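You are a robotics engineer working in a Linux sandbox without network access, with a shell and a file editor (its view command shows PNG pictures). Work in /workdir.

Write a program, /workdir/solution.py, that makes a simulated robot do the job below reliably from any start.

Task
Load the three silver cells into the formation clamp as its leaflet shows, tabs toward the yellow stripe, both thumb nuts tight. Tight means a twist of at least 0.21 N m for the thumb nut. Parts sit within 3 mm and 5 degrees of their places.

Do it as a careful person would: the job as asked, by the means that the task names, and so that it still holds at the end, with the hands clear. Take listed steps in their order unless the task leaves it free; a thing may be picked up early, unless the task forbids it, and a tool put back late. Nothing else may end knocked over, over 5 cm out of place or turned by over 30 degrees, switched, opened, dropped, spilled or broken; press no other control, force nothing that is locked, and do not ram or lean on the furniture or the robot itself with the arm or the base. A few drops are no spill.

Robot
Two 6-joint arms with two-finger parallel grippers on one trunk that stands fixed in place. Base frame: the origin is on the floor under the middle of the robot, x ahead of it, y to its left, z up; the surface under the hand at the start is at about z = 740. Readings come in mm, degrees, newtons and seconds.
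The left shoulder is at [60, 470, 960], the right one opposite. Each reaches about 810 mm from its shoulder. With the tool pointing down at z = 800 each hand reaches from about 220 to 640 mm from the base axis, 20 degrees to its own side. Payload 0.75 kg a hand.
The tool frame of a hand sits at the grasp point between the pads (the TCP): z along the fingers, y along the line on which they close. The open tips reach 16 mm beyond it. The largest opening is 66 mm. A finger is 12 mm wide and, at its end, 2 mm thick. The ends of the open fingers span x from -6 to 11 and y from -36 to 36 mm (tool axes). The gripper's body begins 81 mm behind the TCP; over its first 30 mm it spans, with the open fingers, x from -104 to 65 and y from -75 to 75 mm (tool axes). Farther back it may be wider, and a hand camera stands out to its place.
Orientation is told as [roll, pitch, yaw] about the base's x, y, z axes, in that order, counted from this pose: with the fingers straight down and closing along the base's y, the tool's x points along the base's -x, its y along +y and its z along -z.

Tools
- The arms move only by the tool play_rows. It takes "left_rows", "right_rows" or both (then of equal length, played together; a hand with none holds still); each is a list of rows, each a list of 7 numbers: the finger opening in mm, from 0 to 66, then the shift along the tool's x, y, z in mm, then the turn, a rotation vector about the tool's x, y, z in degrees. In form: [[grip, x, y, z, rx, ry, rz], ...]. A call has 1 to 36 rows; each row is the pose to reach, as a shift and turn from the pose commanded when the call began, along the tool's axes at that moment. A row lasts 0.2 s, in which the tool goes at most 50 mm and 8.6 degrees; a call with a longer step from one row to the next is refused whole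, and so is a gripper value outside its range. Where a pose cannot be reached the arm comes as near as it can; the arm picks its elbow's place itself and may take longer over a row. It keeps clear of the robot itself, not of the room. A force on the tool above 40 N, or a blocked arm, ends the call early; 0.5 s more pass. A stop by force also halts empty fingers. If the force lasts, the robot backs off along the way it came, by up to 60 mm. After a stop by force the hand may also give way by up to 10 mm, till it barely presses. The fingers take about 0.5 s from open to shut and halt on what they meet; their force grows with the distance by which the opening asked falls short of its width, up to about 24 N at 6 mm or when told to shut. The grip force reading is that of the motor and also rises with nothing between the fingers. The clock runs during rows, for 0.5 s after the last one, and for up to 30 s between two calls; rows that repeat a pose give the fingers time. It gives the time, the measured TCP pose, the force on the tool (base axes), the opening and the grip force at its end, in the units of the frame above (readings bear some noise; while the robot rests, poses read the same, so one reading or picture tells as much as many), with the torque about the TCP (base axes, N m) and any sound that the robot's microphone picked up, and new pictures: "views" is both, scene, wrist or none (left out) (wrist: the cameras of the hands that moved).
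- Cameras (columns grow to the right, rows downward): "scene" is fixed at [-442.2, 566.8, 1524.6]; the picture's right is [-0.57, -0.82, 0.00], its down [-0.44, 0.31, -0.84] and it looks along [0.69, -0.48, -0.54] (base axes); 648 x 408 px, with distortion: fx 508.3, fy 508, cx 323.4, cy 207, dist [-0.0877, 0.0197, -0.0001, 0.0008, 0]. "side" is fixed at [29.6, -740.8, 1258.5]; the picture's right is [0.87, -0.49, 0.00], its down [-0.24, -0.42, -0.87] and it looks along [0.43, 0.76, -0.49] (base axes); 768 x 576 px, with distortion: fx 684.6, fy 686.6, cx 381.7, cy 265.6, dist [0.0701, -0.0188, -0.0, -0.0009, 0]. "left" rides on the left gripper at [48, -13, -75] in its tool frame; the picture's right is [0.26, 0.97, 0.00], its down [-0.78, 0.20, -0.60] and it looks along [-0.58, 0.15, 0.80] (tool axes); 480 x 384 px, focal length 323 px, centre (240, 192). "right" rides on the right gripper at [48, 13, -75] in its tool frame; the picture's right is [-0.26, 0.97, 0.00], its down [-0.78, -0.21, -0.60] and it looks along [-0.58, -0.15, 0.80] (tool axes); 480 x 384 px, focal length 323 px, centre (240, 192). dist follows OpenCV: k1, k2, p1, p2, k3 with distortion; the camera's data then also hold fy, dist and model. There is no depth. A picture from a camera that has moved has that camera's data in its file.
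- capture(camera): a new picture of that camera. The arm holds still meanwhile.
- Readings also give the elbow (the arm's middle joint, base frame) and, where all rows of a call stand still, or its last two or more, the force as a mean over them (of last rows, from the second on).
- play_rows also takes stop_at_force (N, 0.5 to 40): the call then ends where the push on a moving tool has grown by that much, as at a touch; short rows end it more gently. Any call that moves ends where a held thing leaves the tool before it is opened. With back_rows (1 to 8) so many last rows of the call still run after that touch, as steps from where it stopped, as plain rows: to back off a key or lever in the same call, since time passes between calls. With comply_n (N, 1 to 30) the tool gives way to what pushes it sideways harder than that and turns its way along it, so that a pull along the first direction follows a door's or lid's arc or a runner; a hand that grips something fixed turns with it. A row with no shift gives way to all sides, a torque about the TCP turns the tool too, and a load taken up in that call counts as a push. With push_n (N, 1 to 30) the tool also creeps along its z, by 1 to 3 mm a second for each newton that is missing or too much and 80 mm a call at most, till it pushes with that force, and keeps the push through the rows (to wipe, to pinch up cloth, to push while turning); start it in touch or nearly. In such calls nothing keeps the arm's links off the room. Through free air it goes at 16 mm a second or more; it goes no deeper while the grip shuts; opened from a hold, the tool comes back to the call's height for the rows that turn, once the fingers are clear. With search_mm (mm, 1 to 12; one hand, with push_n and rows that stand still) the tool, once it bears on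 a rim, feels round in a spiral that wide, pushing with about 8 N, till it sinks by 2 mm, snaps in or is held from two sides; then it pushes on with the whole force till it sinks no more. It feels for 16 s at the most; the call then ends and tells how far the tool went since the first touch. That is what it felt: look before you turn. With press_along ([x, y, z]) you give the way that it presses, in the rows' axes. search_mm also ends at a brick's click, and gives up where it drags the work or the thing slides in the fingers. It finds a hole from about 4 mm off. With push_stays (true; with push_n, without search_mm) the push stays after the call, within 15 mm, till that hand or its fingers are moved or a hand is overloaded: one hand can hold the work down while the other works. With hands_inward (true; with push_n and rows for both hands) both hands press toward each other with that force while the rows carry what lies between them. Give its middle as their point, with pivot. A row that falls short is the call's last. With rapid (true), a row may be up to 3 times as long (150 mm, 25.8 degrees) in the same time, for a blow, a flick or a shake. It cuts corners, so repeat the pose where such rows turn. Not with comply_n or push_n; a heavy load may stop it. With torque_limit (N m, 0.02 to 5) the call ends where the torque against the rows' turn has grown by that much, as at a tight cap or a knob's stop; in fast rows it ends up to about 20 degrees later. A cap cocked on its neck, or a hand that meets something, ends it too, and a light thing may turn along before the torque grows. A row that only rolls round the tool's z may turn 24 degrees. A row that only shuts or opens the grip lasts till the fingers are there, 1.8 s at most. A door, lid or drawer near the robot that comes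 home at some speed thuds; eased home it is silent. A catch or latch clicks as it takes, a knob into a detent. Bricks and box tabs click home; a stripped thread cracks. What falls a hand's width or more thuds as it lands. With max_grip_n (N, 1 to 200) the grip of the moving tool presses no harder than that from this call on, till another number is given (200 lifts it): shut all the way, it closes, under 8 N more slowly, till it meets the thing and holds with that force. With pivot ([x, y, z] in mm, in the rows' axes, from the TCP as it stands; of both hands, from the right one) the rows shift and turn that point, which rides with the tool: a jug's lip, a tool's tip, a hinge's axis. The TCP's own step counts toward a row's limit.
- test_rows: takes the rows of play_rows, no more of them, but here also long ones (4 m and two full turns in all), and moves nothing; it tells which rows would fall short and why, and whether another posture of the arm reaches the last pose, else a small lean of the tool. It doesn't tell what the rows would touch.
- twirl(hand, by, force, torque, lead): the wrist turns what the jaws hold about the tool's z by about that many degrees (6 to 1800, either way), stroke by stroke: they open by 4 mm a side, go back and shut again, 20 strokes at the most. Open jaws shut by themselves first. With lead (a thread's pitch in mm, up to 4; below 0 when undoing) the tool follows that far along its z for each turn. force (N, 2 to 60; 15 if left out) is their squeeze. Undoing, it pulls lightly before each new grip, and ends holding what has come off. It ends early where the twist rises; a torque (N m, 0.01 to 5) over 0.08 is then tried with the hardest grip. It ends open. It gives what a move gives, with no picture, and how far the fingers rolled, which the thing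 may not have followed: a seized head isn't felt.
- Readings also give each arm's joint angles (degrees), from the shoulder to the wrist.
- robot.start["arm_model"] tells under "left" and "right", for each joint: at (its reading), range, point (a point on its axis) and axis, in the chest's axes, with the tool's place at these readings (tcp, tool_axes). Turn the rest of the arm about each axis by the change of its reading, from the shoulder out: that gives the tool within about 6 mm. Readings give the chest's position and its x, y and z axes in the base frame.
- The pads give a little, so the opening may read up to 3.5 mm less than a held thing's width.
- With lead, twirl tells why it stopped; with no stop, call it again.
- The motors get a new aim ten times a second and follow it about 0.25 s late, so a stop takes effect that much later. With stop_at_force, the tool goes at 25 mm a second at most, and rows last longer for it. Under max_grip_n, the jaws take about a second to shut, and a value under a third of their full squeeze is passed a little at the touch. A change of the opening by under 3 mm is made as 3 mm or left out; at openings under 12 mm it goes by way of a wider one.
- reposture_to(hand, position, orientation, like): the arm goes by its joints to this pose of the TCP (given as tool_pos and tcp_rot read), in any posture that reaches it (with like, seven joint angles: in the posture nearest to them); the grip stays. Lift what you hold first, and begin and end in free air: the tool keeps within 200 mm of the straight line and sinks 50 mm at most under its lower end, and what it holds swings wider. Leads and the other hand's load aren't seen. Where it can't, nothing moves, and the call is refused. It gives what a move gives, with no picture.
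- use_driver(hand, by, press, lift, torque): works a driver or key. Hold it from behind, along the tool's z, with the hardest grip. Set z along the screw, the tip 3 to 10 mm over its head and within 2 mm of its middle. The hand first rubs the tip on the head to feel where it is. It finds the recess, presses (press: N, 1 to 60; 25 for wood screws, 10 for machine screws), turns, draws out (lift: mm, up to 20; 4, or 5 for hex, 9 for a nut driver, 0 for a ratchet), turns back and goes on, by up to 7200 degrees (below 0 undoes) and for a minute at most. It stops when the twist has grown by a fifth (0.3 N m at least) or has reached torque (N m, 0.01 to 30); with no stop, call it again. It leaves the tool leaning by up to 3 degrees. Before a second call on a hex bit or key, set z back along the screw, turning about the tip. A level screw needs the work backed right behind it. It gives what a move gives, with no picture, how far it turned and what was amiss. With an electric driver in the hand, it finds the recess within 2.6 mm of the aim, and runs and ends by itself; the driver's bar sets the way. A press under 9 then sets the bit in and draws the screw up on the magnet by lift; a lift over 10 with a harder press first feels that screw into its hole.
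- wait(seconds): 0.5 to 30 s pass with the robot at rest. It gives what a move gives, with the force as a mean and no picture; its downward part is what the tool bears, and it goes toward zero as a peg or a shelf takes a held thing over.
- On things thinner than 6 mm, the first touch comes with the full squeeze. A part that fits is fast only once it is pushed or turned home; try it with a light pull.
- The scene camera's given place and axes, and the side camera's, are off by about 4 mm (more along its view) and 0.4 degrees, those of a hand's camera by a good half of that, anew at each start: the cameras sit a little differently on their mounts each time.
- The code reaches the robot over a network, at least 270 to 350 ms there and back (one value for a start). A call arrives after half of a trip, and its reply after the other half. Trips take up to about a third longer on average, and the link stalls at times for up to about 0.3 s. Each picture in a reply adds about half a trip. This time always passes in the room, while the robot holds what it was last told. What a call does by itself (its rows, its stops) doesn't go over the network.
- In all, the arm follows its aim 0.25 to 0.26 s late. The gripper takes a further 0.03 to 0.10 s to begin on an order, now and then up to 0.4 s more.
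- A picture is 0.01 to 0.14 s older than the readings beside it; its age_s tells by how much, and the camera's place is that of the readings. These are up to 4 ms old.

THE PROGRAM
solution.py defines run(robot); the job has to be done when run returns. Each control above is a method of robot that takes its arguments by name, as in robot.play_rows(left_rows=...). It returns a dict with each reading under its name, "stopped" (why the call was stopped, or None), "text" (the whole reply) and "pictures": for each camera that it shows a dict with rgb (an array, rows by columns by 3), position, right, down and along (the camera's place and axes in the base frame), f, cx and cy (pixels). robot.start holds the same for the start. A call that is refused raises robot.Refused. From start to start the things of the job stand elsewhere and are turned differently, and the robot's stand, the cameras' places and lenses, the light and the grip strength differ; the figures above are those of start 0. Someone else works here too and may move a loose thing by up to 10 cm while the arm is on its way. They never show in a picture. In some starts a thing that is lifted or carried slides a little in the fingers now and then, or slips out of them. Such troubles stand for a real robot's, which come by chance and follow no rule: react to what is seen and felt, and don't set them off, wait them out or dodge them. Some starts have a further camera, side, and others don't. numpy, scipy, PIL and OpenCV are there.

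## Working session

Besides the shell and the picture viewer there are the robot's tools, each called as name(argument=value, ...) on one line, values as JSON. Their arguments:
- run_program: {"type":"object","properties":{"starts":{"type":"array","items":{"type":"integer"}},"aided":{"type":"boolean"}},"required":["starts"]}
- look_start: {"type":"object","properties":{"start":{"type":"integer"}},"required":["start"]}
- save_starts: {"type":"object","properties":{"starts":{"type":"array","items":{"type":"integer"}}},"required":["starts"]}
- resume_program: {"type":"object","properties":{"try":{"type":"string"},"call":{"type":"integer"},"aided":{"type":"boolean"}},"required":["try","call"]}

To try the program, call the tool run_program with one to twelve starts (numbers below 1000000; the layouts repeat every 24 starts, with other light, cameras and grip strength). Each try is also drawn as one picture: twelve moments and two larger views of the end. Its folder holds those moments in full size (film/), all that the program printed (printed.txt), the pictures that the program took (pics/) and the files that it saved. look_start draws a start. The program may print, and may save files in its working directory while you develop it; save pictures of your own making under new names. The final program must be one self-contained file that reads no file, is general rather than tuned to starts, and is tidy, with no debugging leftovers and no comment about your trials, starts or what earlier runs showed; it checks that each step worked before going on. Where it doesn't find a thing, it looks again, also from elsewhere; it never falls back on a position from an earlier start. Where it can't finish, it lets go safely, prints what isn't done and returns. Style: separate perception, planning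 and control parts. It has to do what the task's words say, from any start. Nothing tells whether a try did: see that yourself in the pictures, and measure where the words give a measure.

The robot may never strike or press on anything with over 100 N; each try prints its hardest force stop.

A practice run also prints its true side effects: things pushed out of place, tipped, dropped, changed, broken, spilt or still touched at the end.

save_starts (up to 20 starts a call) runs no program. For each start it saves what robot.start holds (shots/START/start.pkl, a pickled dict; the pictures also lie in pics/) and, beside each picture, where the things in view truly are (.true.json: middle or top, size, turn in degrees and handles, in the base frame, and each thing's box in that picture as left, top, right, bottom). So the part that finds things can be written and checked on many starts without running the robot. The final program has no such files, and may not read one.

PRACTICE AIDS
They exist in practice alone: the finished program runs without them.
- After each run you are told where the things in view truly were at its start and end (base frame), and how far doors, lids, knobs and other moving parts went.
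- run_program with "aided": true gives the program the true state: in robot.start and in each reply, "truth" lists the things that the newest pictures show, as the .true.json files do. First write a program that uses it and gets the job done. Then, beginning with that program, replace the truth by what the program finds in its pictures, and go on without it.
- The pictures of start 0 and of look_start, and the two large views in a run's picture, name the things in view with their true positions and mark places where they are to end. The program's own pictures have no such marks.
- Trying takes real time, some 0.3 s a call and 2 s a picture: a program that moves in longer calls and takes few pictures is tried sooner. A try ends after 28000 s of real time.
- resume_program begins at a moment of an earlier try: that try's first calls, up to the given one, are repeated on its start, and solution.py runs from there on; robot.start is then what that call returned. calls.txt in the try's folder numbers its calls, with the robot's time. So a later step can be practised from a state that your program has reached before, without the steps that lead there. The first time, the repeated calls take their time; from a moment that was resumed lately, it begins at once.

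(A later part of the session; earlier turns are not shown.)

```bash
cd /workdir && cat src/d_calibration.py src/e_scene.py src/f_kinematics.py
```

```text
# ======================================================================
# Perception: where a hand truly is
# ======================================================================


def tool_reading(reply, side):
    spin = Rotation.from_euler("xyz", reply[side + "_tcp_rot"], degrees=True).as_matrix()
    return pose(reply[side + "_tool_pos"], spin @ FINGERS_DOWN)


def camera_reading(picture):
    axes = np.array([picture["right"], picture["down"], picture["along"]], float).T
    return pose(picture["position"], orthonormal(axes))


class Calibration:
    """Kalman filter that takes an arm's readings to the tool's true pose in the kit's frame.

    The state holds six joint offsets, then nudges of the arm's stand, of the hand on the
    wrist, and a remainder that fades as the hand travels.
    """
    REMAINDER = np.r_[[0.6] * 3, np.radians([0.12] * 3)]
    FADING_LENGTH = 120.0

    def __init__(self, kinematics, mount):
        self.kinematics, self.mount = kinematics, mount
        self.restart(np.eye(4))

    def restart(self, stand):
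        """Begins anew from a rough pose of the robot's base in the kit's frame."""
        self.stand, self.state, self.last = stand, np.zeros(24), None
        self.covariance = np.diag(np.r_[
            np.radians([0.7, 0.7, 0.9, 2.5, 2, 3]), [35, 35, 7], np.radians([0.7, 0.7, 4]),
            [1] * 3, np.radians([0.7] * 3), self.REMAINDER] ** 2)

    def travel(self, reading):
        """Lets the remainder fade over the way since the last reading."""
        if self.last is not None:
            shift, degrees = gap(reading, self.last)
            keep = np.r_[np.ones(18), np.full(6, np.exp(-(shift + 2 * degrees) / self.FADING_LENGTH))]
            self.state *= keep
            self.covariance *= np.outer(keep, keep)
            self.covariance[18:, 18:] += np.diag((1 - keep[18:] ** 2) * self.REMAINDER ** 2)
        self.last = reading

    def base(self, state=None):
        """The robot's base, as this arm has it, in the kit's frame."""
        shoulder = self.kinematics.shoulder
        nudge = (self.state if state is None else state)[6:12]
        return self.stand @ nudged(pose(shoulder), nudge) @ pose(-shoulder)

    def true_tool(self, reading, state=None):
        offsets, _, hand, remainder = (self.state if state is None else state).reshape(4, 6)
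        arm = self.kinematics
        joints = arm.joints(reading)
        tool = arm.tool(joints + np.degrees(offsets)) @ inverse(arm.tool(joints)) @ reading
        return nudged(self.base(state) @ tool @ nudged(np.eye(4), hand), remainder)

    def joints_for(self, tools):
        """The joint readings at which the tool is truly at those poses."""
        offsets, _, hand, _ = self.state.reshape(4, 6)
        bare = inverse(self.base()) @ tools @ inverse(nudged(np.eye(4), hand))
        return self.kinematics.joints(bare) - np.degrees(offsets)

    def predict_camera(self, reading):
        """The camera's pose, that pose's covariance, and its slopes against the state."""
        camera = self.true_tool(reading) @ self.mount
        slopes = np.array([difference(self.true_tool(reading, self.state + step) @ self.mount, camera)
                           for step in 1e-5 * np.eye(24)]).T / 1e-5
        spread = slopes @ self.covariance @ slopes.T + np.linalg.inv(information(0.2, 0.04))
        return camera, spread, slopes

    def correct(self, prediction, camera, covariance):
        """Takes in the camera pose that a picture gave when fitted from that prediction."""
        expected, spread, slopes = prediction
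        gain = self.covariance @ slopes.T @ np.linalg.inv(spread)
        self.state += gain @ difference(camera, expected)
        self.covariance -= gain @ (spread - covariance) @ gain.T
        self.covariance = (self.covariance + self.covariance.T) / 2


# ======================================================================
# Perception: what is where
# ======================================================================


class Scene:
    """The kit board, the clamp's base and the parts found so far, in the kit's frame."""
    UNREST = np.linalg.inv(information((0.3, 0.3, 0.05), (0.03, 0.03, 0.2)))
    IN_HAND = information((3, 0.8, 2.5), (1.5, 6, 1.5))
    ON_BOARD = information((6, 6, 0.1), (0.05, 0.05, 2))

    def __init__(self):
        self.board = Thing("board", np.eye(4))
        self.base = Thing("base", np.eye(4), self.ON_BOARD)
        self.parts, self.last_seen, self.colours = [], [], {}
        self.clutter, self.ground = Clutter(), Relief([self.board]).heights

    @property
    def things(self):
        return [self.board, self.base] + self.parts

    def relief(self, *without):
        return Relief([thing for thing in self.things[1:] if thing not in without], self.ground)

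    def missing(self, kind):
        return KINDS[kind].count - sum(part.kind == kind for part in self.parts)

    def loose(self, kind):
        return [part for part in self.parts if part.kind == kind and not part.placed]

    @property
    def incomplete(self):
        return any(self.missing(kind) for kind in KINDS)

    @property
    def mounted(self):
        return [self.base] + [part for part in self.parts if part.placed]

    @property
    def clamp_lost(self):
        """Whether the last picture should have shown the clamp, and did not."""
        expected, matched = np.sum([(thing.expected, thing.matched) for thing in self.mounted], 0)
        return expected > 60 and matched < 0.15 * expected

    def forget(self, parts):
        self.parts = [part for part in self.parts if part not in parts]
        self.last_seen += [part.pose[:3, 3] * (1, 1, 0) for part in parts]

    def map_ground(self, views, keep_out):
        """Takes in what the views show of the clutter; keep_out holds further heights to stay above."""
        for view in views:
            self.clutter.carve(view, self.things)
        self.ground = np.max([Relief([self.board]).heights, self.clutter.heights(), keep_out], 0)

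    def view(self, arm, picture, camera):
        cover = finger_cover(picture, arm.calibration.mount, arm.opening)
        return View(picture, camera, self.colours[arm.side], cover)

    def find_kit(self, arm, picture, colour):
        """Starts an arm's calibration from a picture of the kit; tells if it showed the kit."""
        self.colours[arm.side], calibration = colour, arm.calibration
        view = self.view(arm, picture, arm.reading @ calibration.mount)
        grid = np.insert(np.mgrid[100:900:3, -600:600:3].transpose(1, 2, 0), 2, BOARD_HEIGHT, 2)
        score, frame = best_outline([view], [BASE, STRIPE], grid.astype(float), [])
        calibration.restart(self.base.pose @ inverse(frame))
        prediction = calibration.predict_camera(arm.reading)
        view.camera, base = prediction[0], Thing("base", self.base.pose)
        covariances = fit_poses([view], [base], [base], np.linalg.inv(prediction[1]), (18, 12, 6, 3))
        if score < 0.25 or base.agreement < 0.6 or base.matched < 150:
            return False
        calibration.correct(prediction, view.camera, 4 * covariances[0])
        self.observe(arm, picture)
        return True

    def find_clamp(self, views):
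        """Finds the clamp's base anew by its stripe, and moves what is on it along."""
        loose = [part for part in self.parts if not part.placed]
        yaws = yaw_of(self.base.pose) + np.arange(-45, 46, 3)
        fits = []
        for guess in (self.base.pose, best_outline(views, [STRIPE], SEARCH_GRID, loose, yaws)[1]):
            base, *load = (Thing(thing.kind, guess @ inverse(self.base.pose) @ thing.pose) for thing in self.mounted)
            base.firmness = self.ON_BOARD
            covariance = fit_poses(views, [base], [base] + load + loose, reaches=(12, 6, 3))[1]
            fits.append((base.agreement, base.pose @ inverse(self.base.pose), covariance))
        _, shift, covariance = max(fits, key=lambda fit: fit[0])
        for thing in self.mounted:
            thing.pose = shift @ thing.pose
        self.base.firmness = np.linalg.inv(covariance + 9 * self.UNREST)

    def follow_held(self, arm, view):
        """Finds how the part in the hand lies in it, and masks it out of the view.

        The black rests on the kit board would pass for edges of a black part.
        """
        part, tool = arm.held, view.camera @ inverse(arm.calibration.mount)
        part.pose = tool @ arm.hold
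        lever = np.eye(6)
        lever[:3, 3:] = np.cross(apply(tool, PINCH) - part.pose[:3, 3], np.eye(3))
        lever = np.kron(np.eye(2), tool[:3, :3].T) @ lever
        part.firmness = lever.T @ self.IN_HAND @ lever
        if part.solids[0].paint == "black":
            view.covered = view.covered | widened(view.silhouette([self.board]), 5)
        fit_part(view, part, self.things, (14, 7, 4, 2.5))
        arm.hold = inverse(tool) @ part.pose
        view.covered = view.covered | widened(view.silhouette([part]), 3)

    def observe(self, arm, picture):
        """Brings the camera, the arm's calibration and the parts in view into agreement."""
        prediction = arm.calibration.predict_camera(arm.reading)
        camera, spread, _ = prediction
        view = self.view(arm, picture, camera)
        if arm.held is not None:
            self.follow_held(arm, view)
        doubt = np.degrees(np.sqrt(np.trace(spread[3:, 3:])))
        reaches = (26, 18, 12, 6, 3) if doubt > 0.8 else (10, 5, 2.5)
        resting = [thing for thing in self.things[1:] if thing is not arm.held]
        before = [part.pose for part in resting]
        trusted = resting
        for last in (False, True):
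            covariances = fit_poses([view], [self.board] + trusted, [self.board] + resting,
                                    np.linalg.inv(spread), reaches)
            agreeing = [part for part in trusted if part.agreement > 0.4 or part.matched < 4]
            if last or len(agreeing) == len(trusted):
                break
            trusted, view.camera = agreeing, camera
            for part, frame in zip(resting, before):
                part.pose = frame
        for part, covariance in zip(trusted, covariances[2:]):
            if part.matched >= 8:
                part.firmness = np.linalg.inv(covariance + self.UNREST)
        for part in resting:
            if part.placed and (part not in trusted or part.matched < 30):
                part.pose = self.base.pose @ inverse(before[0]) @ part.pose
        arm.calibration.correct(prediction, view.camera, covariances[0])
        arm.read(arm.reply)
        return view

    def discover(self, views):
        """Looks in the views for the parts that are not known yet."""
        for kind in KINDS:
            while self.missing(kind) and not KINDS[kind].round:
                part = find_flat_part(views, kind, self.things, Relief(self.things))
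                if part is None:
                    break
                self.parts.append(part)
        kinds = [kind for kind in KINDS if KINDS[kind].round and self.missing(kind)]
        spots = yellow_spots(views, self.things)[:8] if kinds else []
        found = [find_round_part(views, spot, kinds, self.things, Relief(self.things)) for spot in spots]
        for score, part in sorted(found, key=lambda pair: -pair[0]):
            apart = all(gap(part.pose, other.pose)[0] > 17 for other in self.parts)
            if score > 0.5 and apart and self.missing(part.kind):
                self.parts.append(part)


# ======================================================================
# Planning: the arms' kinematics
# ======================================================================

MOVING_JOINTS = [0, 1, 3, 4, 5, 6]
LEAST_BEND = 6.0


class Kinematics:
    """Forward and inverse kinematics of one arm with a spherical wrist (angles in degrees)."""

    def __init__(self, start, side):
        model = start["arm_model"][side]
        chest = pose(start["chest position"], orthonormal(np.array(start["chest axes"]).T))
        self.limits = np.array(model["range"], float)[MOVING_JOINTS]
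        self.points = apply(chest, np.array(model["point"])[MOVING_JOINTS])
        self.axes = unit(np.array(model["axis"])[MOVING_JOINTS]) @ chest[:3, :3].T
        self.home = chest @ pose(model["tcp"], orthonormal(np.array(model["tool_axes"]).T))
        self.home, self.axes, self.points = self.chain(-np.array(model["at"])[MOVING_JOINTS])
        self.shoulder, elbow, wrist = self.points[[1, 2, 4]]
        self.hand_length = np.linalg.norm(self.home[:3, 3] - wrist)
        self.links = np.linalg.norm([elbow - self.shoulder, wrist - elbow], axis=1)
        self.outward = unit(np.cross(self.axes[1], UP))
        self.slopes = [np.arctan2(link @ UP, link @ self.outward)
                       for link in (elbow - self.shoulder, wrist - elbow)]
        self.limits[2, 0] = max(self.limits[2, 0], np.degrees(self.slopes[1] - self.slopes[0]) + LEAST_BEND)
        roll, bend = self.axes[3], self.axes[4]
        self.wrist_axes = orthonormal(np.array([roll, bend, np.cross(roll, bend)]).T)

    def chain(self, joints):
        """The tool's pose, and each joint's axis and a point on it."""
        moved, axes, points = np.eye(4), [], []
        for axis, point, spin in zip(self.axes, self.points, turn(self.axes, joints)):
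            axes.append(moved[:3, :3] @ axis)
            points.append(apply(moved, point))
            moved = moved @ pose(point - spin @ point, spin)
        return moved @ self.home, np.array(axes), np.array(points)

    def tool(self, joints):
        return self.chain(joints)[0]

    def jacobian(self, joints, offset):
        """Nudge of a frame that rides at that offset from the TCP, for a degree of each joint."""
        tool, axes, points = self.chain(joints)
        return np.radians(np.vstack([np.cross(axes, apply(tool, offset) - points).T, axes.T]))

    def wrist(self, tool):
        return tool[..., :3, 3] - self.hand_length * tool[..., :3, 2]

    def slack(self, joints):
        """How much farther the arm could stretch from these joint angles."""
        bend = np.maximum(np.radians(joints[..., 2]) + self.slopes[0] - self.slopes[1], 0)
        return self.links.sum() * (1 - np.cos(bend / 2))

    def joints(self, tool):
        """Joint angles for poses, elbow up; as stretched as can be where they are too far."""
        wrist = self.wrist(tool) - self.shoulder
        upper, fore = self.links
        span = np.clip(np.linalg.norm(wrist, axis=-1), 1.0, (upper + fore) * np.cos(np.radians(LEAST_BEND / 2)))
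        heading = np.arctan2(np.cross(self.outward, wrist) @ self.axes[0], wrist @ self.outward)
        rise = np.arctan2(wrist[..., 2], np.hypot(wrist[..., 0], wrist[..., 1]))
        lift = np.arccos(np.clip((upper ** 2 + span ** 2 - fore ** 2) / (2 * upper * span), -1, 1))
        dip = np.arccos(np.clip((fore ** 2 + span ** 2 - upper ** 2) / (2 * fore * span), -1, 1))
        shoulder, forearm = self.slopes[0] - rise - lift, self.slopes[1] - rise + dip
        undone = (rotation(-forearm[..., None] * self.axes[1])
                  @ rotation(-heading[..., None] * self.axes[0]))
        rest = self.wrist_axes.T @ undone @ tool[..., :3, :3] @ self.home[:3, :3].T @ self.wrist_axes
        sense = np.sign(self.axes[5] @ self.axes[3])
        return np.degrees(np.stack([
            heading, shoulder, forearm - shoulder, np.arctan2(rest[..., 1, 0], -rest[..., 2, 0]),
            np.arccos(np.clip(rest[..., 0, 0], -1, 1)),
            sense * np.arctan2(rest[..., 0, 1], rest[..., 0, 2])], -1))
```

```bash
cd /workdir && cat src/g_planner.py
```

```text
# ======================================================================
# Planning: paths and viewpoints
# ======================================================================

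LEAST_SLACK = 7.0
LEAST_ROOM = (8, 2.5, 8, 8, 8, 12)
STEEPEST_LEAN = 68.0
CARRYING_HEIGHT = 35.0
# The robot keeps its hands out of the space behind this x and below this z of its own frame.
TRUNK_CORNER = (190.0, 842.0)


def trunk_heights(arm):
    """The space that the robot keeps for itself, as heights over the work area."""
    cells = apply(inverse(arm.calibration.base()), Relief.grid(0))
    return np.where(cells[..., 0] < TRUNK_CORNER[0], TRUNK_CORNER[1] - cells[..., 2], TABLE_LEVEL)


def hand_skin(opening):
    """Points on the hand, in tool axes."""
    out = [BODY_SKIN]
    for side in (-1, 1):
        corners = finger_corners(opening, side)
        for upper, lower in zip(corners, corners[1:]):
            for share in np.linspace(0, 1, 1 + int((lower[0, 2] - upper[0, 2]) / 5), endpoint=False):
                ring = (lower + share * (upper - lower))[[0, 1, 3, 2]]
                out += [ring, (ring + np.roll(ring, 1, 0)) / 2]
    return np.vstack(out)


BODY_SKIN = surface_points([Prism(rectangle(x0, x1, y0, y1), z0, z1)
                            for (x0, y0, z0), (x1, y1, z1) in HAND_BOXES], 11.0)


def ground_gap(tool, opening):
    """How far the lowest finger tip is above the kit board or the table."""
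    corners = apply(tool, np.vstack([finger_corners(opening, side)[-1] for side in (-1, 1)]))
    return (corners[:, 2] - np.where(BOARD.depth_at(corners) > 0, 0, TABLE_LEVEL)).min()


def hand_pose(position, yaw, lean=0.0):
    """The tool pointing down, its camera on the -x side at yaw 0, leaning about its closing axis."""
    return pose(position, turn(UP, yaw) @ turn(Y_AXIS, lean) @ FINGERS_DOWN)


def within_reach(arm, tool):
    """The pose, drawn toward the arm's shoulder as far as it must be."""
    toward = unit((apply(arm.calibration.base(), arm.kinematics.shoulder) - tool[:3, 3]) * (1, 1, 0))
    choices = pose(np.arange(0, 400, 2)[:, None] * toward) @ tool
    return choices[np.argmax(arm.kinematics.slack(arm.calibration.joints_for(choices)) > LEAST_SLACK - 2)]


def sweep(arm, start, goal):
    """Poses from one to another: the wrist goes straight, and the hand turns the way its joints allow."""
    spin = Rotation.from_matrix(goal[:3, :3] @ start[:3, :3].T).as_quat()
    yaw = (np.degrees(2 * np.arctan2(spin[2], spin[3])) + 180) % 360 - 180
    tilt = rotation_vector(turn(UP, -yaw) @ goal[:3, :3] @ start[:3, :3].T)
    shares = np.linspace(0, 1, 25)
    wrists = np.linspace(arm.kinematics.wrist(start), arm.kinematics.wrist(goal), len(shares))
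    ways = []
    for way in (yaw, yaw - np.copysign(360, yaw)):
        axes = turn(UP, way * shares) @ rotation(tilt * shares[:, None]) @ start[:3, :3]
        ways.append(pose(wrists + arm.kinematics.hand_length * axes[:, :, 2], axes))
    return min(ways, key=lambda way: np.sum(np.diff(arm.calibration.joints_for(way), axis=0) ** 2))


def path(arm, goal, relief):
    """Joint angles that take the hand over everything to a pose; with a part in it, no higher than need be."""
    start, skin = arm.tool, hand_skin(arm.grip if arm.held is None else arm.opening)
    if arm.held is not None:
        skin = np.vstack([skin, apply(arm.hold, SKINS[arm.held.kind][::5])])
    across = sweep(arm, start, goal)
    points = np.array([apply(tool, skin) for tool in across])
    needed = across[:, 2, 3] + (relief.under(points, 14) + 16 - points[..., 2]).max(1)
    if arm.held is None:
        across[:, 2, 3] = np.maximum(across[:, 2, 3], needed.max())
    else:
        needed = np.maximum(needed, across[:, 2, 3] + CARRYING_HEIGHT - points[..., 2].min(1))
        needed[[0, -1]] = np.maximum(needed, across[:, 2, 3])[[0, -1]]
        marks = np.r_[0, np.cumsum(np.linalg.norm(np.diff(points[..., :2], axis=0), axis=2).max(1))]
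        across[:, 2, 3] = (needed - np.maximum(np.abs(marks - marks[:, None]) - 12, 0)).max(1)
    tools = [*np.linspace(start, across[0], 6)[1:], *across[1:-1], *np.linspace(across[-1], goal, 6)]
    joints = arm.calibration.joints_for(np.array([within_reach(arm, tool) for tool in tools]))
    return np.clip(joints, *(arm.kinematics.limits + (1, -1)).T)


def strain(arm, tools, rise, care=1.0):
    """How awkward poses are for an arm that also has to rise from them; infinite where it can't."""
    cost, (low, high) = 0, arm.kinematics.limits.T
    for height in (0, rise):
        joints = arm.calibration.joints_for(raised(tools, height))
        slack, room = arm.kinematics.slack(joints), np.minimum(joints - low, high - joints)
        possible = (slack > LEAST_SLACK) & (room > LEAST_ROOM).all(-1) & (joints[..., 4] > 15)
        cost = np.maximum(cost, np.where(possible, (np.maximum(40 - slack, 0) / 16) ** 2, np.inf))
    lean = np.degrees(np.arccos(np.clip(-tools[..., 2, 2], -1, 1)))
    gaze = np.degrees(np.arccos(np.clip(-tools[..., 2, :3] @ arm.calibration.mount[:3, 2], -1, 1)))
    cost = cost + (lean / 22) ** 2 + np.maximum(lean - 54, 0) / 2 + (np.maximum(gaze - 38, 0) / 14) ** 2
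    return np.where(lean < STEEPEST_LEAN, care * cost, np.inf)


def crowding(tools, opening, relief):
    """How close the hand comes to things in each of some poses; infinite where it meets one."""
    skin, costs = hand_skin(opening), [np.zeros(0)]
    margin = np.clip(0.2 * (PINCH[2] - skin[:, 2]) - 4, -4, 5)
    for first in range(0, len(tools), 500):
        some = tools[first:first + 500]
        points = skin @ some[:, :3, :3].transpose(0, 2, 1) + some[:, None, :3, 3]
        meets, grazes, nears = ((points[..., 2] - margin < relief.under(points, radius)) for radius in (2, 6, 12))
        cost = grazes.any(1) + 6.0 * grazes[:, margin > 4].any(1) + 1.5 * nears[:, margin > 4].any(1)
        costs.append(np.where(meets.any(1), np.inf, cost))
    return np.concatenate(costs)


def possible(arm, tool, opening, relief):
    """Whether the arm can take the hand to a pose, clear of everything."""
    return (strain(arm, tool[None], 0) + crowding(tool[None], opening, relief))[0] < np.inf


def viewpoints(arms, point, relief, distance=170):
    """(arm, pose) pairs that show a point, the easiest first and each from another side."""
    found = []
    for arm in arms:
        for yaw in range(0, 360, 45):
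            tools = np.array([hand_pose(point, yaw, lean) for lean in range(-10, 41, 10)])
            tools = tools @ pose(-apply(arm.calibration.mount, (0, -0.15 * distance, distance)))
            costs = strain(arm, tools, 30) + crowding(raised(tools, -20), FULL_OPENING, relief)
            found.append((costs.min(), arm, tools[costs.argmin()]))
    return [(arm, tool) for cost, arm, tool in sorted(found, key=lambda row: row[0]) if cost < np.inf]


def stroke_for(arms, point):
    """The arm, its first pose and the arc for the easiest clockwise strokes about a point."""
    options = []
    for arm, lean in product(arms, range(-28, 29, 2)):
        tools = np.array([hand_pose(point, yaw, lean) @ pose(-PINCH) for yaw in range(0, -360, -15)])
        costs = strain(arm, tools, 20)
        for arc in range(45, 241, 15):
            worst = np.max([np.roll(costs, -n) for n in range(arc // 15 + 1)], 0)
            options.append((worst.min() + 200 / arc + abs(lean) * arc / 900, arm, tools[worst.argmin()], arc))
    cost, *stroke = min(options, key=lambda option: option[0])
    return stroke if cost < np.inf else None


# ======================================================================
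# Planning: grasps, and relays where one grasp won't do
# ======================================================================

FINGER_GAP = 7.0
RELAY_COST = 5.0
FAILURE_COST = 3.0
BLINDNESS_COST = 4.0
FIRST_STROKE = 60
# A part that lies upside down is stood on its edge, at this tilt, and left to tip onto its foot.
TOPPLING_TILT = {"carrier": 74, "plate": 74, "cell": 74, "nut": 96}


@dataclass(frozen=True, eq=False)
class Grasp:
    """An arm with a grip, and the tool's pose in the part's frame."""
    arm: object
    grip: Grip
    tool: np.ndarray

    def resembles(self, other):
        return self.arm is other.arm and self.grip == other.grip and gap(self.tool, other.tool)[1] < 7

    def shows_an_end(self):
        """Whether the hand's camera sees an end of a bar that is held so."""
        ends = apply(inverse(self.tool @ self.arm.calibration.mount), [(0, -86, 8), (0, 86, 8)])
        return (np.abs(ends[:, :2]) < (0.7, 0.55) * ends[:, 2:]).all(1).any()


@dataclass
class Move:
    """One hand takes a part to its place, to a relay, or onto its edge to turn it over.

    The hand comes down in the pose approach, in the frame that the part has as source.
    """
    cost: float
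    part: Thing
    grasp: Grasp
    source: np.ndarray
    approach: np.ndarray
    opening: float
    destination: np.ndarray
    final: bool

    @property
    def topples(self):
        return 60 < tilt_of(self.destination) < 120


def grasps(arms, kind, inverted):
    """The grasps of a part from above, or from below if it lies upside down."""
    spec, out = KINDS[kind], []
    leans = range(-104, 105, 8) if kind == "spring" else range(-48, 49, 4) if inverted else range(-44, 45, 4)
    for arm, grip, side, lean in product(arms, spec.grips, (0,) if spec.round else (0, 180), leans):
        tool = hand_pose(grip.point, grip.yaw + side, lean + 180 * inverted) @ pose(spec.depth * UP - PINCH)
        lift = 0 if spec.round else 3 * abs(np.sin(np.radians(lean)))
        out.append(Grasp(arm, grip, raised(tool, -lift - 1.5 if inverted else lift)))
    return out


def skews(kind):
    """(yaw, roll, pitch) by which the hand may be off a grasp, since the part gives way.

    Closing the fingers undoes yaw and roll; a round part undoes pitch when it is set down.
    """
    if KINDS[kind].round:
        return [(yaw, 0, pitch) for yaw in (0, -15, 15, -30, 30) for pitch in (0, -12, 12, -24, 24)
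                if kind == "spring" and abs(pitch) < 20 or kind == "nut" and not yaw]
    return [(yaw, roll, 0) for yaw in (0, -8, 8, -16, 16, -24, 24) for roll in (0, -4, 4)]


def skewing(tools, yaw, roll, pitch):
    """The motions that turn hands about their finger tips by a skew."""
    closing, tips = tools[:, :3, 1], tools[:, :3, :3] @ PINCH + tools[:, :3, 3]
    axes = turn(UP, yaw) @ turn(np.cross(UP, closing), roll) @ turn(closing, pitch)
    return pose(tips, axes) @ pose(-tips)


def symmetries(kind):
    """The turns that leave a part looking the same."""
    yaws = np.arange(0, 360, 15 if KINDS[kind].round else 180 if kind == "bar" else 360)
    return pose(axes=turn(UP, yaws))


def pinched(hold, grasp):
    """A part's pose in the tool's frame once the pads have centred it and squared it up."""
    across, point = grasp.tool[:3, 1], apply(hold, grasp.grip.point)
    axes = swing(hold[:3, :3] @ across, Y_AXIS) @ hold[:3, :3]
    return pose(point * (1, 0, 1) - axes @ grasp.grip.point, axes)


def footprint(kind):
    outline = SHAPES[kind][0].outline
    return np.vstack([np.insert(along_outline(outline * size, 8)[0], 2, 0, 1) for size in (1, 0.5)])


def free_spots(kind, relief, attitude):
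    """Flat poses over which a part in an attitude can lie on the kit board, clear of everything else."""
    spacing, yaws = (35, [0]) if KINDS[kind].round else (14, range(0, 360, 15))
    places = np.mgrid[-165:140:spacing, -295:301:spacing, 0:1].reshape(3, -1).T
    spots = []
    for yaw in yaws:
        points = places[:, None] + apply(attitude, footprint(kind)) @ turn(UP, yaw).T
        free = (relief.under(points, 10).max(1) < 0.5) & (relief.under(points, 30).max(1) < 60)
        borne = (BOARD.depth_at(points) > 3).mean(1) > (0.99 if KINDS[kind].round else 0.8)
        spots.append(pose(places[free & borne], turn(UP, yaw)))
    spots = np.concatenate(spots)
    return spots[np.random.default_rng(0).permutation(len(spots))[:900]]


def standing(kind, attitude):
    """A part's pose in an attitude, with its lowest point at height zero."""
    return raised(attitude, -apply(attitude, SKINS[kind])[:, 2].min())


def on_edge(kind):
    """The pose, over its flat one, from which a part tips onto its foot."""
    edge = np.array([SHAPES[kind][0].outline[:, 0].max(), 0, 0])
    return standing(kind, pose(edge, turn(Y_AXIS, TOPPLING_TILT[kind])) @ pose(-edge))


class Router:
    """Finds the cheapest series of grasps that takes a part to its place, or that turns it over.

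    Costs are tabled by station and by grasp, each for the best of the part's symmetries.
    """

    def __init__(self, arms, scene, part, goal, failed=()):
        self.part, self.kind, self.goal = part, part.kind, goal
        self.here, self.elsewhere = scene.relief(), scene.relief(part)
        self.inverted = part.kind in TOPPLING_TILT and upside_down(part.pose)
        self.arms, self.grasps = arms, grasps(arms, part.kind, self.inverted)
        self.tools = np.array([grasp.tool for grasp in self.grasps])
        self.sides = np.array([arms.index(grasp.arm) for grasp in self.grasps])
        self.grip_costs = np.array([grasp.grip.cost + FAILURE_COST * sum(map(grasp.resembles, failed))
                                    + BLINDNESS_COST * (part.kind == "bar" and not grasp.shows_an_end())
                                    for grasp in self.grasps])
        self.openings = np.array([grasp.grip.width + 2 * FINGER_GAP for grasp in self.grasps])
        self.turns = symmetries(part.kind)

    def rate(self, tools, relief=None, rise=45, care=1.0, wider=0.0):
        """Costs of hand poses, whose last index is the grasp's; with a relief, of crowding too."""
        costs = np.full(tools.shape[:-2], np.inf)
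        for side, arm in enumerate(self.arms):
            chosen = (self.sides == side) & (tools[..., 2, 2] < -np.cos(np.radians(STEEPEST_LEAN)))
            costs[chosen] = strain(arm, tools[chosen], rise, care)
        for opening in set(self.openings) if relief else ():
            chosen = (self.openings == opening) & (costs < 40)
            costs[chosen] += crowding(tools[chosen], min(opening + wider, FULL_OPENING), relief)
        return np.where(costs < 40, costs, np.inf)

    def hands(self, frame):
        return (frame @ self.turns)[:, None] @ self.tools

    def picks(self, skew):
        """For each grasp with a skew: its cost, the part's pose as taken, the hand's, its opening."""
        yaw, roll, pitch = skew
        sources = self.part.pose @ self.turns
        if self.kind == "spring":
            sources = np.concatenate([sources, sources @ pose(KINDS["spring"].height * UP, turn(X_AXIS, 180))])
        tools, wider = sources[:, None] @ self.tools, 0.3 * abs(yaw)
        motions = skewing(tools.reshape(-1, 4, 4), *skew).reshape(tools.shape)
        costs = self.rate(motions @ tools, self.here, wider=wider)
        best, each = costs.argmin(0), np.arange(len(self.grasps))
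        costs, motions = costs[best, each], motions[best, each]
        if yaw:
            swung = np.array([apply(motion @ self.part.pose, thinned(SKINS[self.kind], 300)) for motion in motions])
            costs[(self.elsewhere.under(swung, 2) > swung[..., 2] + 5).any(1)] = np.inf
        costs += self.grip_costs + (abs(yaw) / 4 + abs(roll) + abs(pitch) / 8)
        return costs, sources[best], motions @ tools[best, each], self.openings + wider

    def onward(self, spots, finish):
        """For each grasp, the cost of going on by way of relays, and the spots on that way."""
        cost, ways = np.full(len(finish), np.inf), [[]] * len(finish)
        for _ in range(3):
            leaving = spots + np.minimum(finish, cost) + self.grip_costs
            via = spots + leaving.min(1, keepdims=True) + RELAY_COST
            ways = [[spot] + ([] if finish[grasp] <= cost[grasp] else ways[grasp])
                    for spot, grasp in ((spot, leaving[spot].argmin()) for spot in via.argmin(0))]
            cost = via.min(0)
        return cost, ways

    def move(self, cost, pick, index, destination, final):
        _, sources, tools, openings = pick
        return Move(cost, self.part, self.grasps[index], sources[index], inverse(sources[index]) @ tools[index],
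                    min(openings[index], FULL_OPENING), destination, final)

    def stations(self):
        """The poses in which the part, the way up that it is, can be set aside."""
        attitude = standing(self.kind, TURNED_OVER) if self.inverted else np.eye(4)
        return free_spots(self.kind, self.elsewhere, attitude) @ attitude

    def spot_for(self, grasp):
        """The free spot at which a grasp can best set the part down, or None."""
        index = np.flatnonzero((self.sides == self.arms.index(grasp.arm))
                               & (self.tools == grasp.tool).all((1, 2)))
        places = self.stations()[:300 * len(index)]
        costs = np.array([self.rate(self.hands(place))[:, index].min() for place in places])
        for spot in costs.argsort()[:20]:
            costs = self.rate(self.hands(places[spot]), self.elsewhere)[:, index]
            if costs.min() < np.inf:
                return places[spot] @ self.turns[costs.argmin()]
        return None

    def endings(self):
        """The poses in which a way may end, and the cost of each grasp in each of them."""
        if self.inverted:
            spots = free_spots(self.kind, self.elsewhere, np.eye(4))[:900 // len(self.turns)]
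            poses = (spots[:, None] @ self.turns @ on_edge(self.kind)).reshape(-1, 4, 4)
            if self.kind == "nut":
                poses = np.concatenate([poses @ flat_pose(0, 0, 0, yaw) for yaw in (90, 270)])
            tools = poses[:, None] @ self.tools
            return poses, np.where(np.abs(tools[..., 2, 1]) < 0.1, self.rate(tools, self.elsewhere), np.inf)
        poses = self.goal @ self.turns
        costs = self.rate(poses[:, None] @ self.tools, self.elsewhere, POST_TOP + 15 - self.goal[2, 3], care=2)
        if self.kind == "nut":
            costs = np.max([np.roll(costs, n, 0) for n in range(FIRST_STROKE // 15 + 1)], 0)
        return poses, np.where([grasp.grip.final for grasp in self.grasps], costs, np.inf)

    def first_move(self):
        """The first move of the best way, or None where there is no way."""
        poses, ends = self.endings()
        finish, options, best = ends.min(0, initial=np.inf), [], None
        for skew in skews(self.kind):
            options.append(self.picks(skew))
            totals = options[-1][0] + finish
            if not skew[2] and totals.min() < (best.cost if best else np.inf):
                index = totals.argmin()
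                best = self.move(totals[index], options[-1], index, poses[ends[:, index].argmin()], not self.inverted)
            if best and best.cost < RELAY_COST + 1:
                return best
        places = self.stations()
        spots = np.array([self.rate(self.hands(place)).min(0) for place in places])
        starts, checked = np.array([option[0] for option in options]), {}
        while len(places):
            cost, ways = self.onward(spots, finish)
            option, index = np.unravel_index((starts + cost).argmin(), starts.shape)
            total = starts[option, index] + cost[index]
            if total >= (best.cost if best else np.inf):
                break
            if all(spot in checked for spot in ways[index]):
                spot = ways[index][0]
                return self.move(total, options[option], index, places[spot] @ self.turns[checked[spot][index]], False)
            for spot in ways[index]:
                costs = self.rate(self.hands(places[spot]), self.elsewhere)
                spots[spot], checked[spot] = costs.min(0), costs.argmin(0)
        return best
```

```bash
cd /workdir && cat src/h_arm.py src/i_worker.py
```

```text
# ======================================================================
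# Control: moving one arm
# ======================================================================


class Setback(Exception):
    """A step did not work, but may on another attempt."""


class Halt(Setback):
    """A move ended before its last row."""


class Arm:
    """Moves one hand to true poses, allowing for the sag and friction of its joints."""

    # Degrees by which a joint's command lies beyond its reading at rest, and the width of the
    # band about that within which its friction holds it still. Both are learnt anew on the way.
    SAG = np.array([0, -1.1, -0.6, 0, 0, 0])
    PLAY = np.array([0.55, 1.4, 0.6, 0.16, 0.26, 0.6])
    EASING = np.array([0.88, 0.94, 0.98, 1.0])

    def __init__(self, robot, side):
        self.robot, self.side = robot, side
        self.sign = 1 if side == "left" else -1
        self.kinematics = Kinematics(robot.start, side)
        self.reply = robot.start
        self.reading = tool_reading(robot.start, side)
        self.nominal_mount = inverse(self.reading) @ camera_reading(robot.start["pictures"][side])
        self.calibration = Calibration(self.kinematics, self.nominal_mount)
        self.reset_command()
        self.grip, self.squeeze = FULL_OPENING, None
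        self.held, self.hold, self.slipped = None, None, False

    @property
    def tool(self):
        return self.calibration.true_tool(self.reading)

    @property
    def opening(self):
        return self.reply[self.side + "_gripper_width"]

    @property
    def twist(self):
        """The torque with which the last joint turns the hand clockwise, its own friction included."""
        return -float(np.dot(self.reply[self.side + "_wrist_torque"], self.reading[:3, 2]))

    @property
    def joints(self):
        return self.kinematics.joints(self.reading)

    @property
    def lead(self):
        return self.command - self.joints

    def reset_command(self):
        """Takes the command to be that of the arm at rest, as it is after a stop."""
        self.command = self.joints + self.SAG
        self.lower, self.upper = self.SAG - self.PLAY / 2, self.SAG + self.PLAY / 2

    def read(self, reply):
        self.reply, self.reading = reply, tool_reading(reply, self.side)
        self.calibration.travel(self.reading)
        if self.held is not None:
            self.held.pose = self.tool @ self.hold
        return reply

    def picture(self):
        return self.robot.capture(camera=self.side)["pictures"][self.side]

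    def play(self, commands, **options):
        """Commands a series of joint angles, one a row, in one call; tells what stopped it."""
        commands = np.clip(commands, *(self.kinematics.limits + (0.2, -0.2)).T)
        origin = inverse(self.kinematics.tool(self.command))
        steps = [origin @ self.kinematics.tool(command) for command in commands]
        rows = [[float(self.grip), *step[:3, 3].tolist(),
                 *np.degrees(rotation_vector(step[:3, :3])).tolist()] for step in steps]
        try:
            reply = self.read(self.robot.play_rows(**{self.side + "_rows": rows}, **options))
        except self.robot.Refused as refusal:
            raise Setback(f"a move was refused: {refusal}") from refusal
        stopped = reply["stopped"] or ("out of reach" in reply["text"] and "out of reach")
        self.command = commands[-1]
        if stopped:
            self.reset_command()
        if stopped and "left the tool" in stopped:
            self.slipped = True
            raise Setback(f"something slipped out of the {self.side} hand")
        return stopped

    def learn(self, moved):
        """Takes the leads, after the joints turned by so much in free air, for their bands' edges."""
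        lead, least, most = self.lead, 0.5 * self.PLAY, 1.8 * self.PLAY
        rising, falling = (moved > 0.12) | (lead > self.upper), (moved < -0.12) | (lead < self.lower)
        self.upper = self.upper + 0.7 * rising * (lead - self.upper)
        self.lower = self.lower + 0.7 * falling * (lead - self.lower)
        width = np.clip(self.upper - self.lower, least, most)
        self.lower = np.where(rising, self.upper - width, self.lower)
        self.upper = self.lower + width

    def commands_for(self, path):
        """The commands that take the joints along a path, against their friction."""
        lead, commands = self.lead, []
        for before, here in zip([self.joints, *path], path):
            lead = np.clip(lead + 5 * (here - before), self.lower, self.upper)
            commands.append(here + lead)
        return np.array(commands)

    def follow(self, route, speed=30.0, free=True, **options):
        """Goes through a list of joint angles at up to that many mm a row, easing in and out."""
        route = [self.joints] + list(route)
        route = np.array([route[0]] + [joints for a, b in zip(route, route[1:])
                                       for joints in np.linspace(a, b, 2 + int(np.abs(b - a).max() / 10))[1:]])
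        tools = [self.kinematics.tool(joints) for joints in route]
        legs = [gap(a, b) for a, b in zip(tools, tools[1:])]
        marks = np.r_[0, np.cumsum([max(mm, 5 * degrees, 1e-4) / speed for mm, degrees in legs])]
        pace = np.r_[0.5, np.ones(int(np.ceil(marks[-1]))), 0.4, 0.05, 0.02]
        stations = np.cumsum(pace) * marks[-1] / pace.sum()
        commands = self.commands_for(np.array([np.interp(stations, marks, column) for column in route.T]).T)
        for first in range(0, len(commands), 34):
            stopped = self.play(commands[first:first + 34], **options)
            if stopped:
                raise Halt(f"the {self.side} arm was stopped: {stopped}")
        if free and gap(tools[0], tools[-1])[0] > 90:
            drift = 0.7 * (route[-1] - self.joints)
            self.lower, self.upper = self.lower + drift, self.upper + drift
        elif free:
            self.learn(self.joints - route[0])

    def slopes(self, frame):
        """Nudge, in the kit's axes, of a frame that rides with the tool, for a degree of each joint."""
        into = np.kron(np.eye(2), self.calibration.base()[:3, :3])
        return into @ self.kinematics.jacobian(self.joints, frame[:3, 3])

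    def turns_for(self, frame, step, shoulders=(0, 1)):
        """The joint turns that nudge a frame by a small step, and the play to take up before.

        The waist and shoulder stick, so the wrist stands in for them at the price of a slight
        tilt where they would have to reverse.
        """
        lead = self.lead
        scale = np.r_[0.4, 0.4, 0.6, np.radians([1.0, 1.0, 0.25])]
        slopes, wanted = self.slopes(frame) / scale[:, None], step / scale
        effort = np.diag([6.0, 1.0, 0.5, 0.1, 0.1, 0.1])
        options = []
        for waist, shoulder in product((0, 1), shoulders):
            used = slopes * (waist, shoulder, 1, 1, 1, 1)
            turns = np.linalg.solve(used.T @ used + effort, used.T @ wanted)
            play = np.where(turns > 0, np.maximum(self.upper - lead, 0),
                            np.minimum(self.lower - lead, 0)) * (np.abs(turns) > 0.04)
            cost = np.sum((wanted - used @ turns) ** 2) + turns @ effort @ turns + 3 * np.abs(play[:2]).sum()
            options.append((cost, turns, play * (0.8, 0.85, 0.6, 0, 0, 0.5)))
        return min(options, key=lambda option: option[0])[1:]

    def trim(self, frame, step, pressing=False):
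        """Nudges a frame that rides with the tool by a small step."""
        before, turns = self.joints, sum(self.turns_for(frame, step))
        shares = np.r_[np.linspace(0, self.EASING[0], 2 + int(np.abs(turns).max() / 1.2))[1:-1], self.EASING]
        if not self.play(self.command + turns * shares[:, None]) and not pressing:
            self.learn(self.joints - before)

    def feel(self, frame, target, sway, rows=24):
        """Lowers a frame slowly toward a target while the wrist circles it by up to sway mm."""
        turns, play = self.turns_for(frame, self.correction(frame, target), shoulders=(1,))
        wrist = np.vstack([np.zeros((3, 2)), np.linalg.pinv(self.slopes(frame)[[0, 1, 5], 3:])[:, :2]])
        commands = []
        for n in range(1, rows + 1):
            circling = sway * np.sin(np.pi * n / rows) * np.array([np.cos(1.1 * n), np.sin(1.1 * n)])
            commands.append(self.command + play * min(1, n / 3) + turns * min(1, 1.6 * n / rows)
                            + wrist @ circling)
        self.play(commands)

    def seek(self, radius):
        """Presses down lightly and feels round for a hole."""
        down = self.kinematics.tool(self.command)[:3, :3].T @ -UP
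        self.play([self.command] * 3, push_n=4, search_mm=radius, press_along=down.tolist())
        self.reset_command()

    def correction(self, frame, target):
        """The step that takes a frame to its target, less the share that is mere scatter."""
        step = difference(target, self.tool @ frame)
        step[:3] -= 0.4 * shortened(step[:3], 1.2)
        return step

    def glide(self, goal, speed=15.0, free=True):
        """Takes the tool straight to a pose close by."""
        start = self.tool
        step = difference(goal, start)
        joints = self.calibration.joints_for(np.array([nudged(start, step * n / 6) for n in range(7)]))
        if self.kinematics.slack(joints[-1]) < 1:
            raise Setback(f"the {self.side} arm does not reach so far")
        self.follow(self.joints + joints[1:] - joints[0], speed, free)

    def circling(self, centre, degrees, drop):
        """Joint angles that turn the hand about the vertical through a point."""
        shares = np.linspace(0, 1, 25)
        spins = pose(centre - drop * shares[:, None] * UP, turn(UP, degrees * shares)) @ pose(-centre)
        joints = self.calibration.joints_for(spins @ self.tool)
        return self.joints + joints[1:] - joints[0]

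    def screw(self, centre, degrees, speed, **options):
        """Turns what the hand grips clockwise; tells how far, and if a torque limit ended the turn."""
        before = self.tool
        try:
            self.follow(self.circling(centre, -degrees, PITCH * degrees / 360), speed, False, **options)
            resisted = False
        except Halt as halt:
            if "torque" not in str(halt):
                raise
            resisted = True
        return -yaw_of(turn(UP, degrees / 2) @ self.tool[:3, :3] @ before[:3, :3].T) + degrees / 2, resisted

    def wring(self, centre, enough):
        """Turns what the hand grips on in small steps, though the pads slip; tells the greatest twist read."""
        twists = []
        for commands in self.commands_for(self.circling(centre, -48, 0)).reshape(-1, 2, 6):
            self.play(commands)
            twists.append(self.twist)
            if twists[-1] > enough:
                break
        return max(twists)

    def idle_twist(self):
        """The twist that is read when the empty hand turns in free air."""
        rolls = self.kinematics.joints(self.kinematics.tool(self.command) @ pose(axes=turn(UP, np.arange(0, 19, 3))))
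        twists = []
        for first in (1, 3, 5):
            self.play(rolls[[first, first + 1, first + 1]])
            twists.append(self.twist)
        self.play(rolls[[4, 2, 0]])
        return np.mean(twists)

    def rise(self, height, direction=UP, free=True):
        self.glide(within_reach(self, pose(height * direction) @ self.tool), free=free)

    def miss(self, frame, target, span):
        """How far sideways a frame that rides with the tool is off its target, out to a span."""
        step = difference(target, self.tool @ frame)
        swing_out = np.cross(step[3:], span * target[:3, 1])
        return max(np.linalg.norm((step[:3] + side * swing_out)[:2]) for side in (-1, 1))

    def align(self, frame, target, span, tolerance, tries=7, pressing=False):
        """Trims until a frame that rides with the tool is near its target; tells if it is."""
        for n in range(tries + 1):
            step = self.correction(frame, target)
            if self.miss(frame, target, span) < tolerance * (1 + n / 10) and abs(step[2]) < 2:
                return True
            if n < tries:
                self.trim(frame, step, pressing)
        return False

    def sink(self, frame, target, near=1.0, push=5.0):
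        """Lowers a frame till it is near a target or held up; tells how many mm above it it stays."""
        owed = 0.0
        for _ in range(6):
            height = (self.tool @ frame)[2, 3]
            if height - target[2, 3] < near or owed > 0.8 * push:
                break
            step = self.correction(frame, target)
            step[2] = max(step[2] - 0.7, owed - push)
            self.trim(frame, step, pressing=True)
            owed = max(0.0, owed - step[2] - height + (self.tool @ frame)[2, 3])
        return (self.tool @ frame)[2, 3] - target[2, 3]

    def relax(self):
        """Takes back what the command lies beyond the joints' friction."""
        lead = self.lead
        eased = np.clip(lead, self.lower - 0.15, self.upper + 0.15)
        if np.abs(eased - lead).max() > 0.1:
            self.play([self.joints + eased] * 2)

    def set_grip(self, opening, squeeze=200, rows=3):
        self.grip = float(np.clip(opening, 0, FULL_OPENING))
        options = {} if squeeze == self.squeeze else {"max_grip_n": squeeze}
        self.squeeze = squeeze
        return self.play([self.command] * rows, **options)


# ======================================================================
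# Control: looking about
# ======================================================================

# Poses as (x, y, z, yaw, lean): the first two lists in the robot's frame for the left arm and mirrored
# for the right one, the others in the kit's frame.
PARKED = (300, 380, 1020, 0, 0)
OVERVIEWS = [(320, 110, 1075, -25, 14), (290, 70, 1090, -8, 0), (330, 30, 1020, -40, 10), (330, 200, 1050, 20, 10)]
SURVEY = {
    "right": [(-110, -330, 190, 80, 0), (-190, -130, 190, 0, 0), (-20, -130, 200, -90, 0), (-50, -360, 190, 10, 0),
              (-85, -390, 200, 0, 20), (-210, -300, 220, 0, 0)],
    "left": [(-90, 330, 190, -80, 0), (-200, 40, 200, 0, 0), (-20, 120, 200, 90, 0), (-190, 260, 220, 0, 0)],
}


class Lookout:
    """Both arms and what is known of the scene."""

    def __init__(self, robot):
        self.robot, self.scene = robot, Scene()
        self.arms = [Arm(robot, "right"), Arm(robot, "left")]
        self.clamp_doubted = False

    def go_uncalibrated(self, arm, x, y, z, yaw, lean):
        arm.follow([arm.kinematics.joints(hand_pose((x, arm.sign * y, z), arm.sign * yaw, lean))])

    def park(self, arm):
        x, y, z, yaw, _ = PARKED
        goal = arm.calibration.base() @ hand_pose((x, arm.sign * y, z), yaw)
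        if gap(arm.tool, goal)[0] > 40:
            arm.follow(path(arm, goal, self.scene.relief(arm.held)))

    def travel(self, arm, goal):
        """Takes a hand to a pose, with the other one out of its way."""
        for other in self.arms:
            if other is not arm:
                self.park(other)
        arm.follow(path(arm, goal, self.scene.relief(arm.held)))

    def look(self, arm):
        """Takes a picture; parts that are not where they were are looked for in it."""
        view = self.scene.observe(arm, arm.picture())
        self.clamp_doubted |= self.scene.clamp_lost
        gone = [part for part in self.scene.parts if part is not arm.held and not part.placed
                and part.expected > 40 and part.agreement < 0.2]
        if gone:
            self.scene.forget(gone)
            self.scene.discover([view])
        return view

    def inspect(self, point, views=1, distance=170, first=0):
        """Looks at a point from that many sides."""
        for arm, tool in viewpoints(self.arms, point, self.scene.relief(), distance)[first:first + views]:
            self.travel(arm, tool)
            yield self.look(arm)

    def find_clamp(self):
        """Looks at the clamp from afar, in case that it has shifted."""
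        self.scene.find_clamp(list(self.inspect(apply(self.scene.base.pose, (-40, 0, 20)), views=3, distance=280)))
        self.clamp_doubted = False

    def find_kit(self, arm):
        """Finds the kit board, and the camera's place on the hand, with one arm."""
        for overview in OVERVIEWS:
            self.go_uncalibrated(arm, *overview)
            picture = arm.picture()
            colour = board_colour(picture)
            if colour is None:
                continue
            shots = [(picture, arm.opening), (self.robot.start["pictures"][arm.side], arm.opening)]
            arm.calibration.mount = mount_from_fingers(shots, arm.nominal_mount, colour)
            if self.scene.find_kit(arm, picture, colour):
                return
        raise Setback("the clamp and its kit board were not found")

    def sweep_kit(self, arm, shift=(0, 0, 0), twist=0):
        """An arm's views of its half of the kit."""
        views = []
        for x, y, z, yaw, lean in SURVEY[arm.side]:
            self.travel(arm, pose(shift) @ hand_pose((x, y, z), yaw + twist, lean))
            views.append(self.look(arm))
        return views

    def examine(self, views):
        """Finds missing parts in the views, with a closer look at yellow spots that stay unexplained."""
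        self.scene.discover(views)
        self.scene.map_ground(views, trunk_heights(self.arms[0]))
        for spot in yellow_spots(views, self.scene.things)[:3]:
            if self.scene.missing("spring") or self.scene.missing("nut"):
                self.scene.discover(views + list(self.inspect(spot, views=2, distance=150)))

    def survey(self):
        """Calibrates both arms against the kit board and finds the parts."""
        views = []
        for arm in self.arms:
            self.go_uncalibrated(arm, *PARKED)
        for arm in self.arms:
            self.find_kit(arm)
            views += self.sweep_kit(arm)
            self.park(arm)
        self.examine(views)

    def search(self, kind):
        """Looks for missing parts where they were last seen, then for one of a kind all over."""
        while self.scene.last_seen:
            place = self.scene.last_seen.pop()
            if self.scene.incomplete:
                self.examine(list(self.inspect(place, views=3, distance=260)))
        for shift, twist in (((0, 0, 0), 0), ((-25, 30, 30), 30), ((15, -30, 30), -30)):
            if not self.scene.loose(kind):
                self.examine([view for arm in self.arms for view in self.sweep_kit(arm, shift, twist)])
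```

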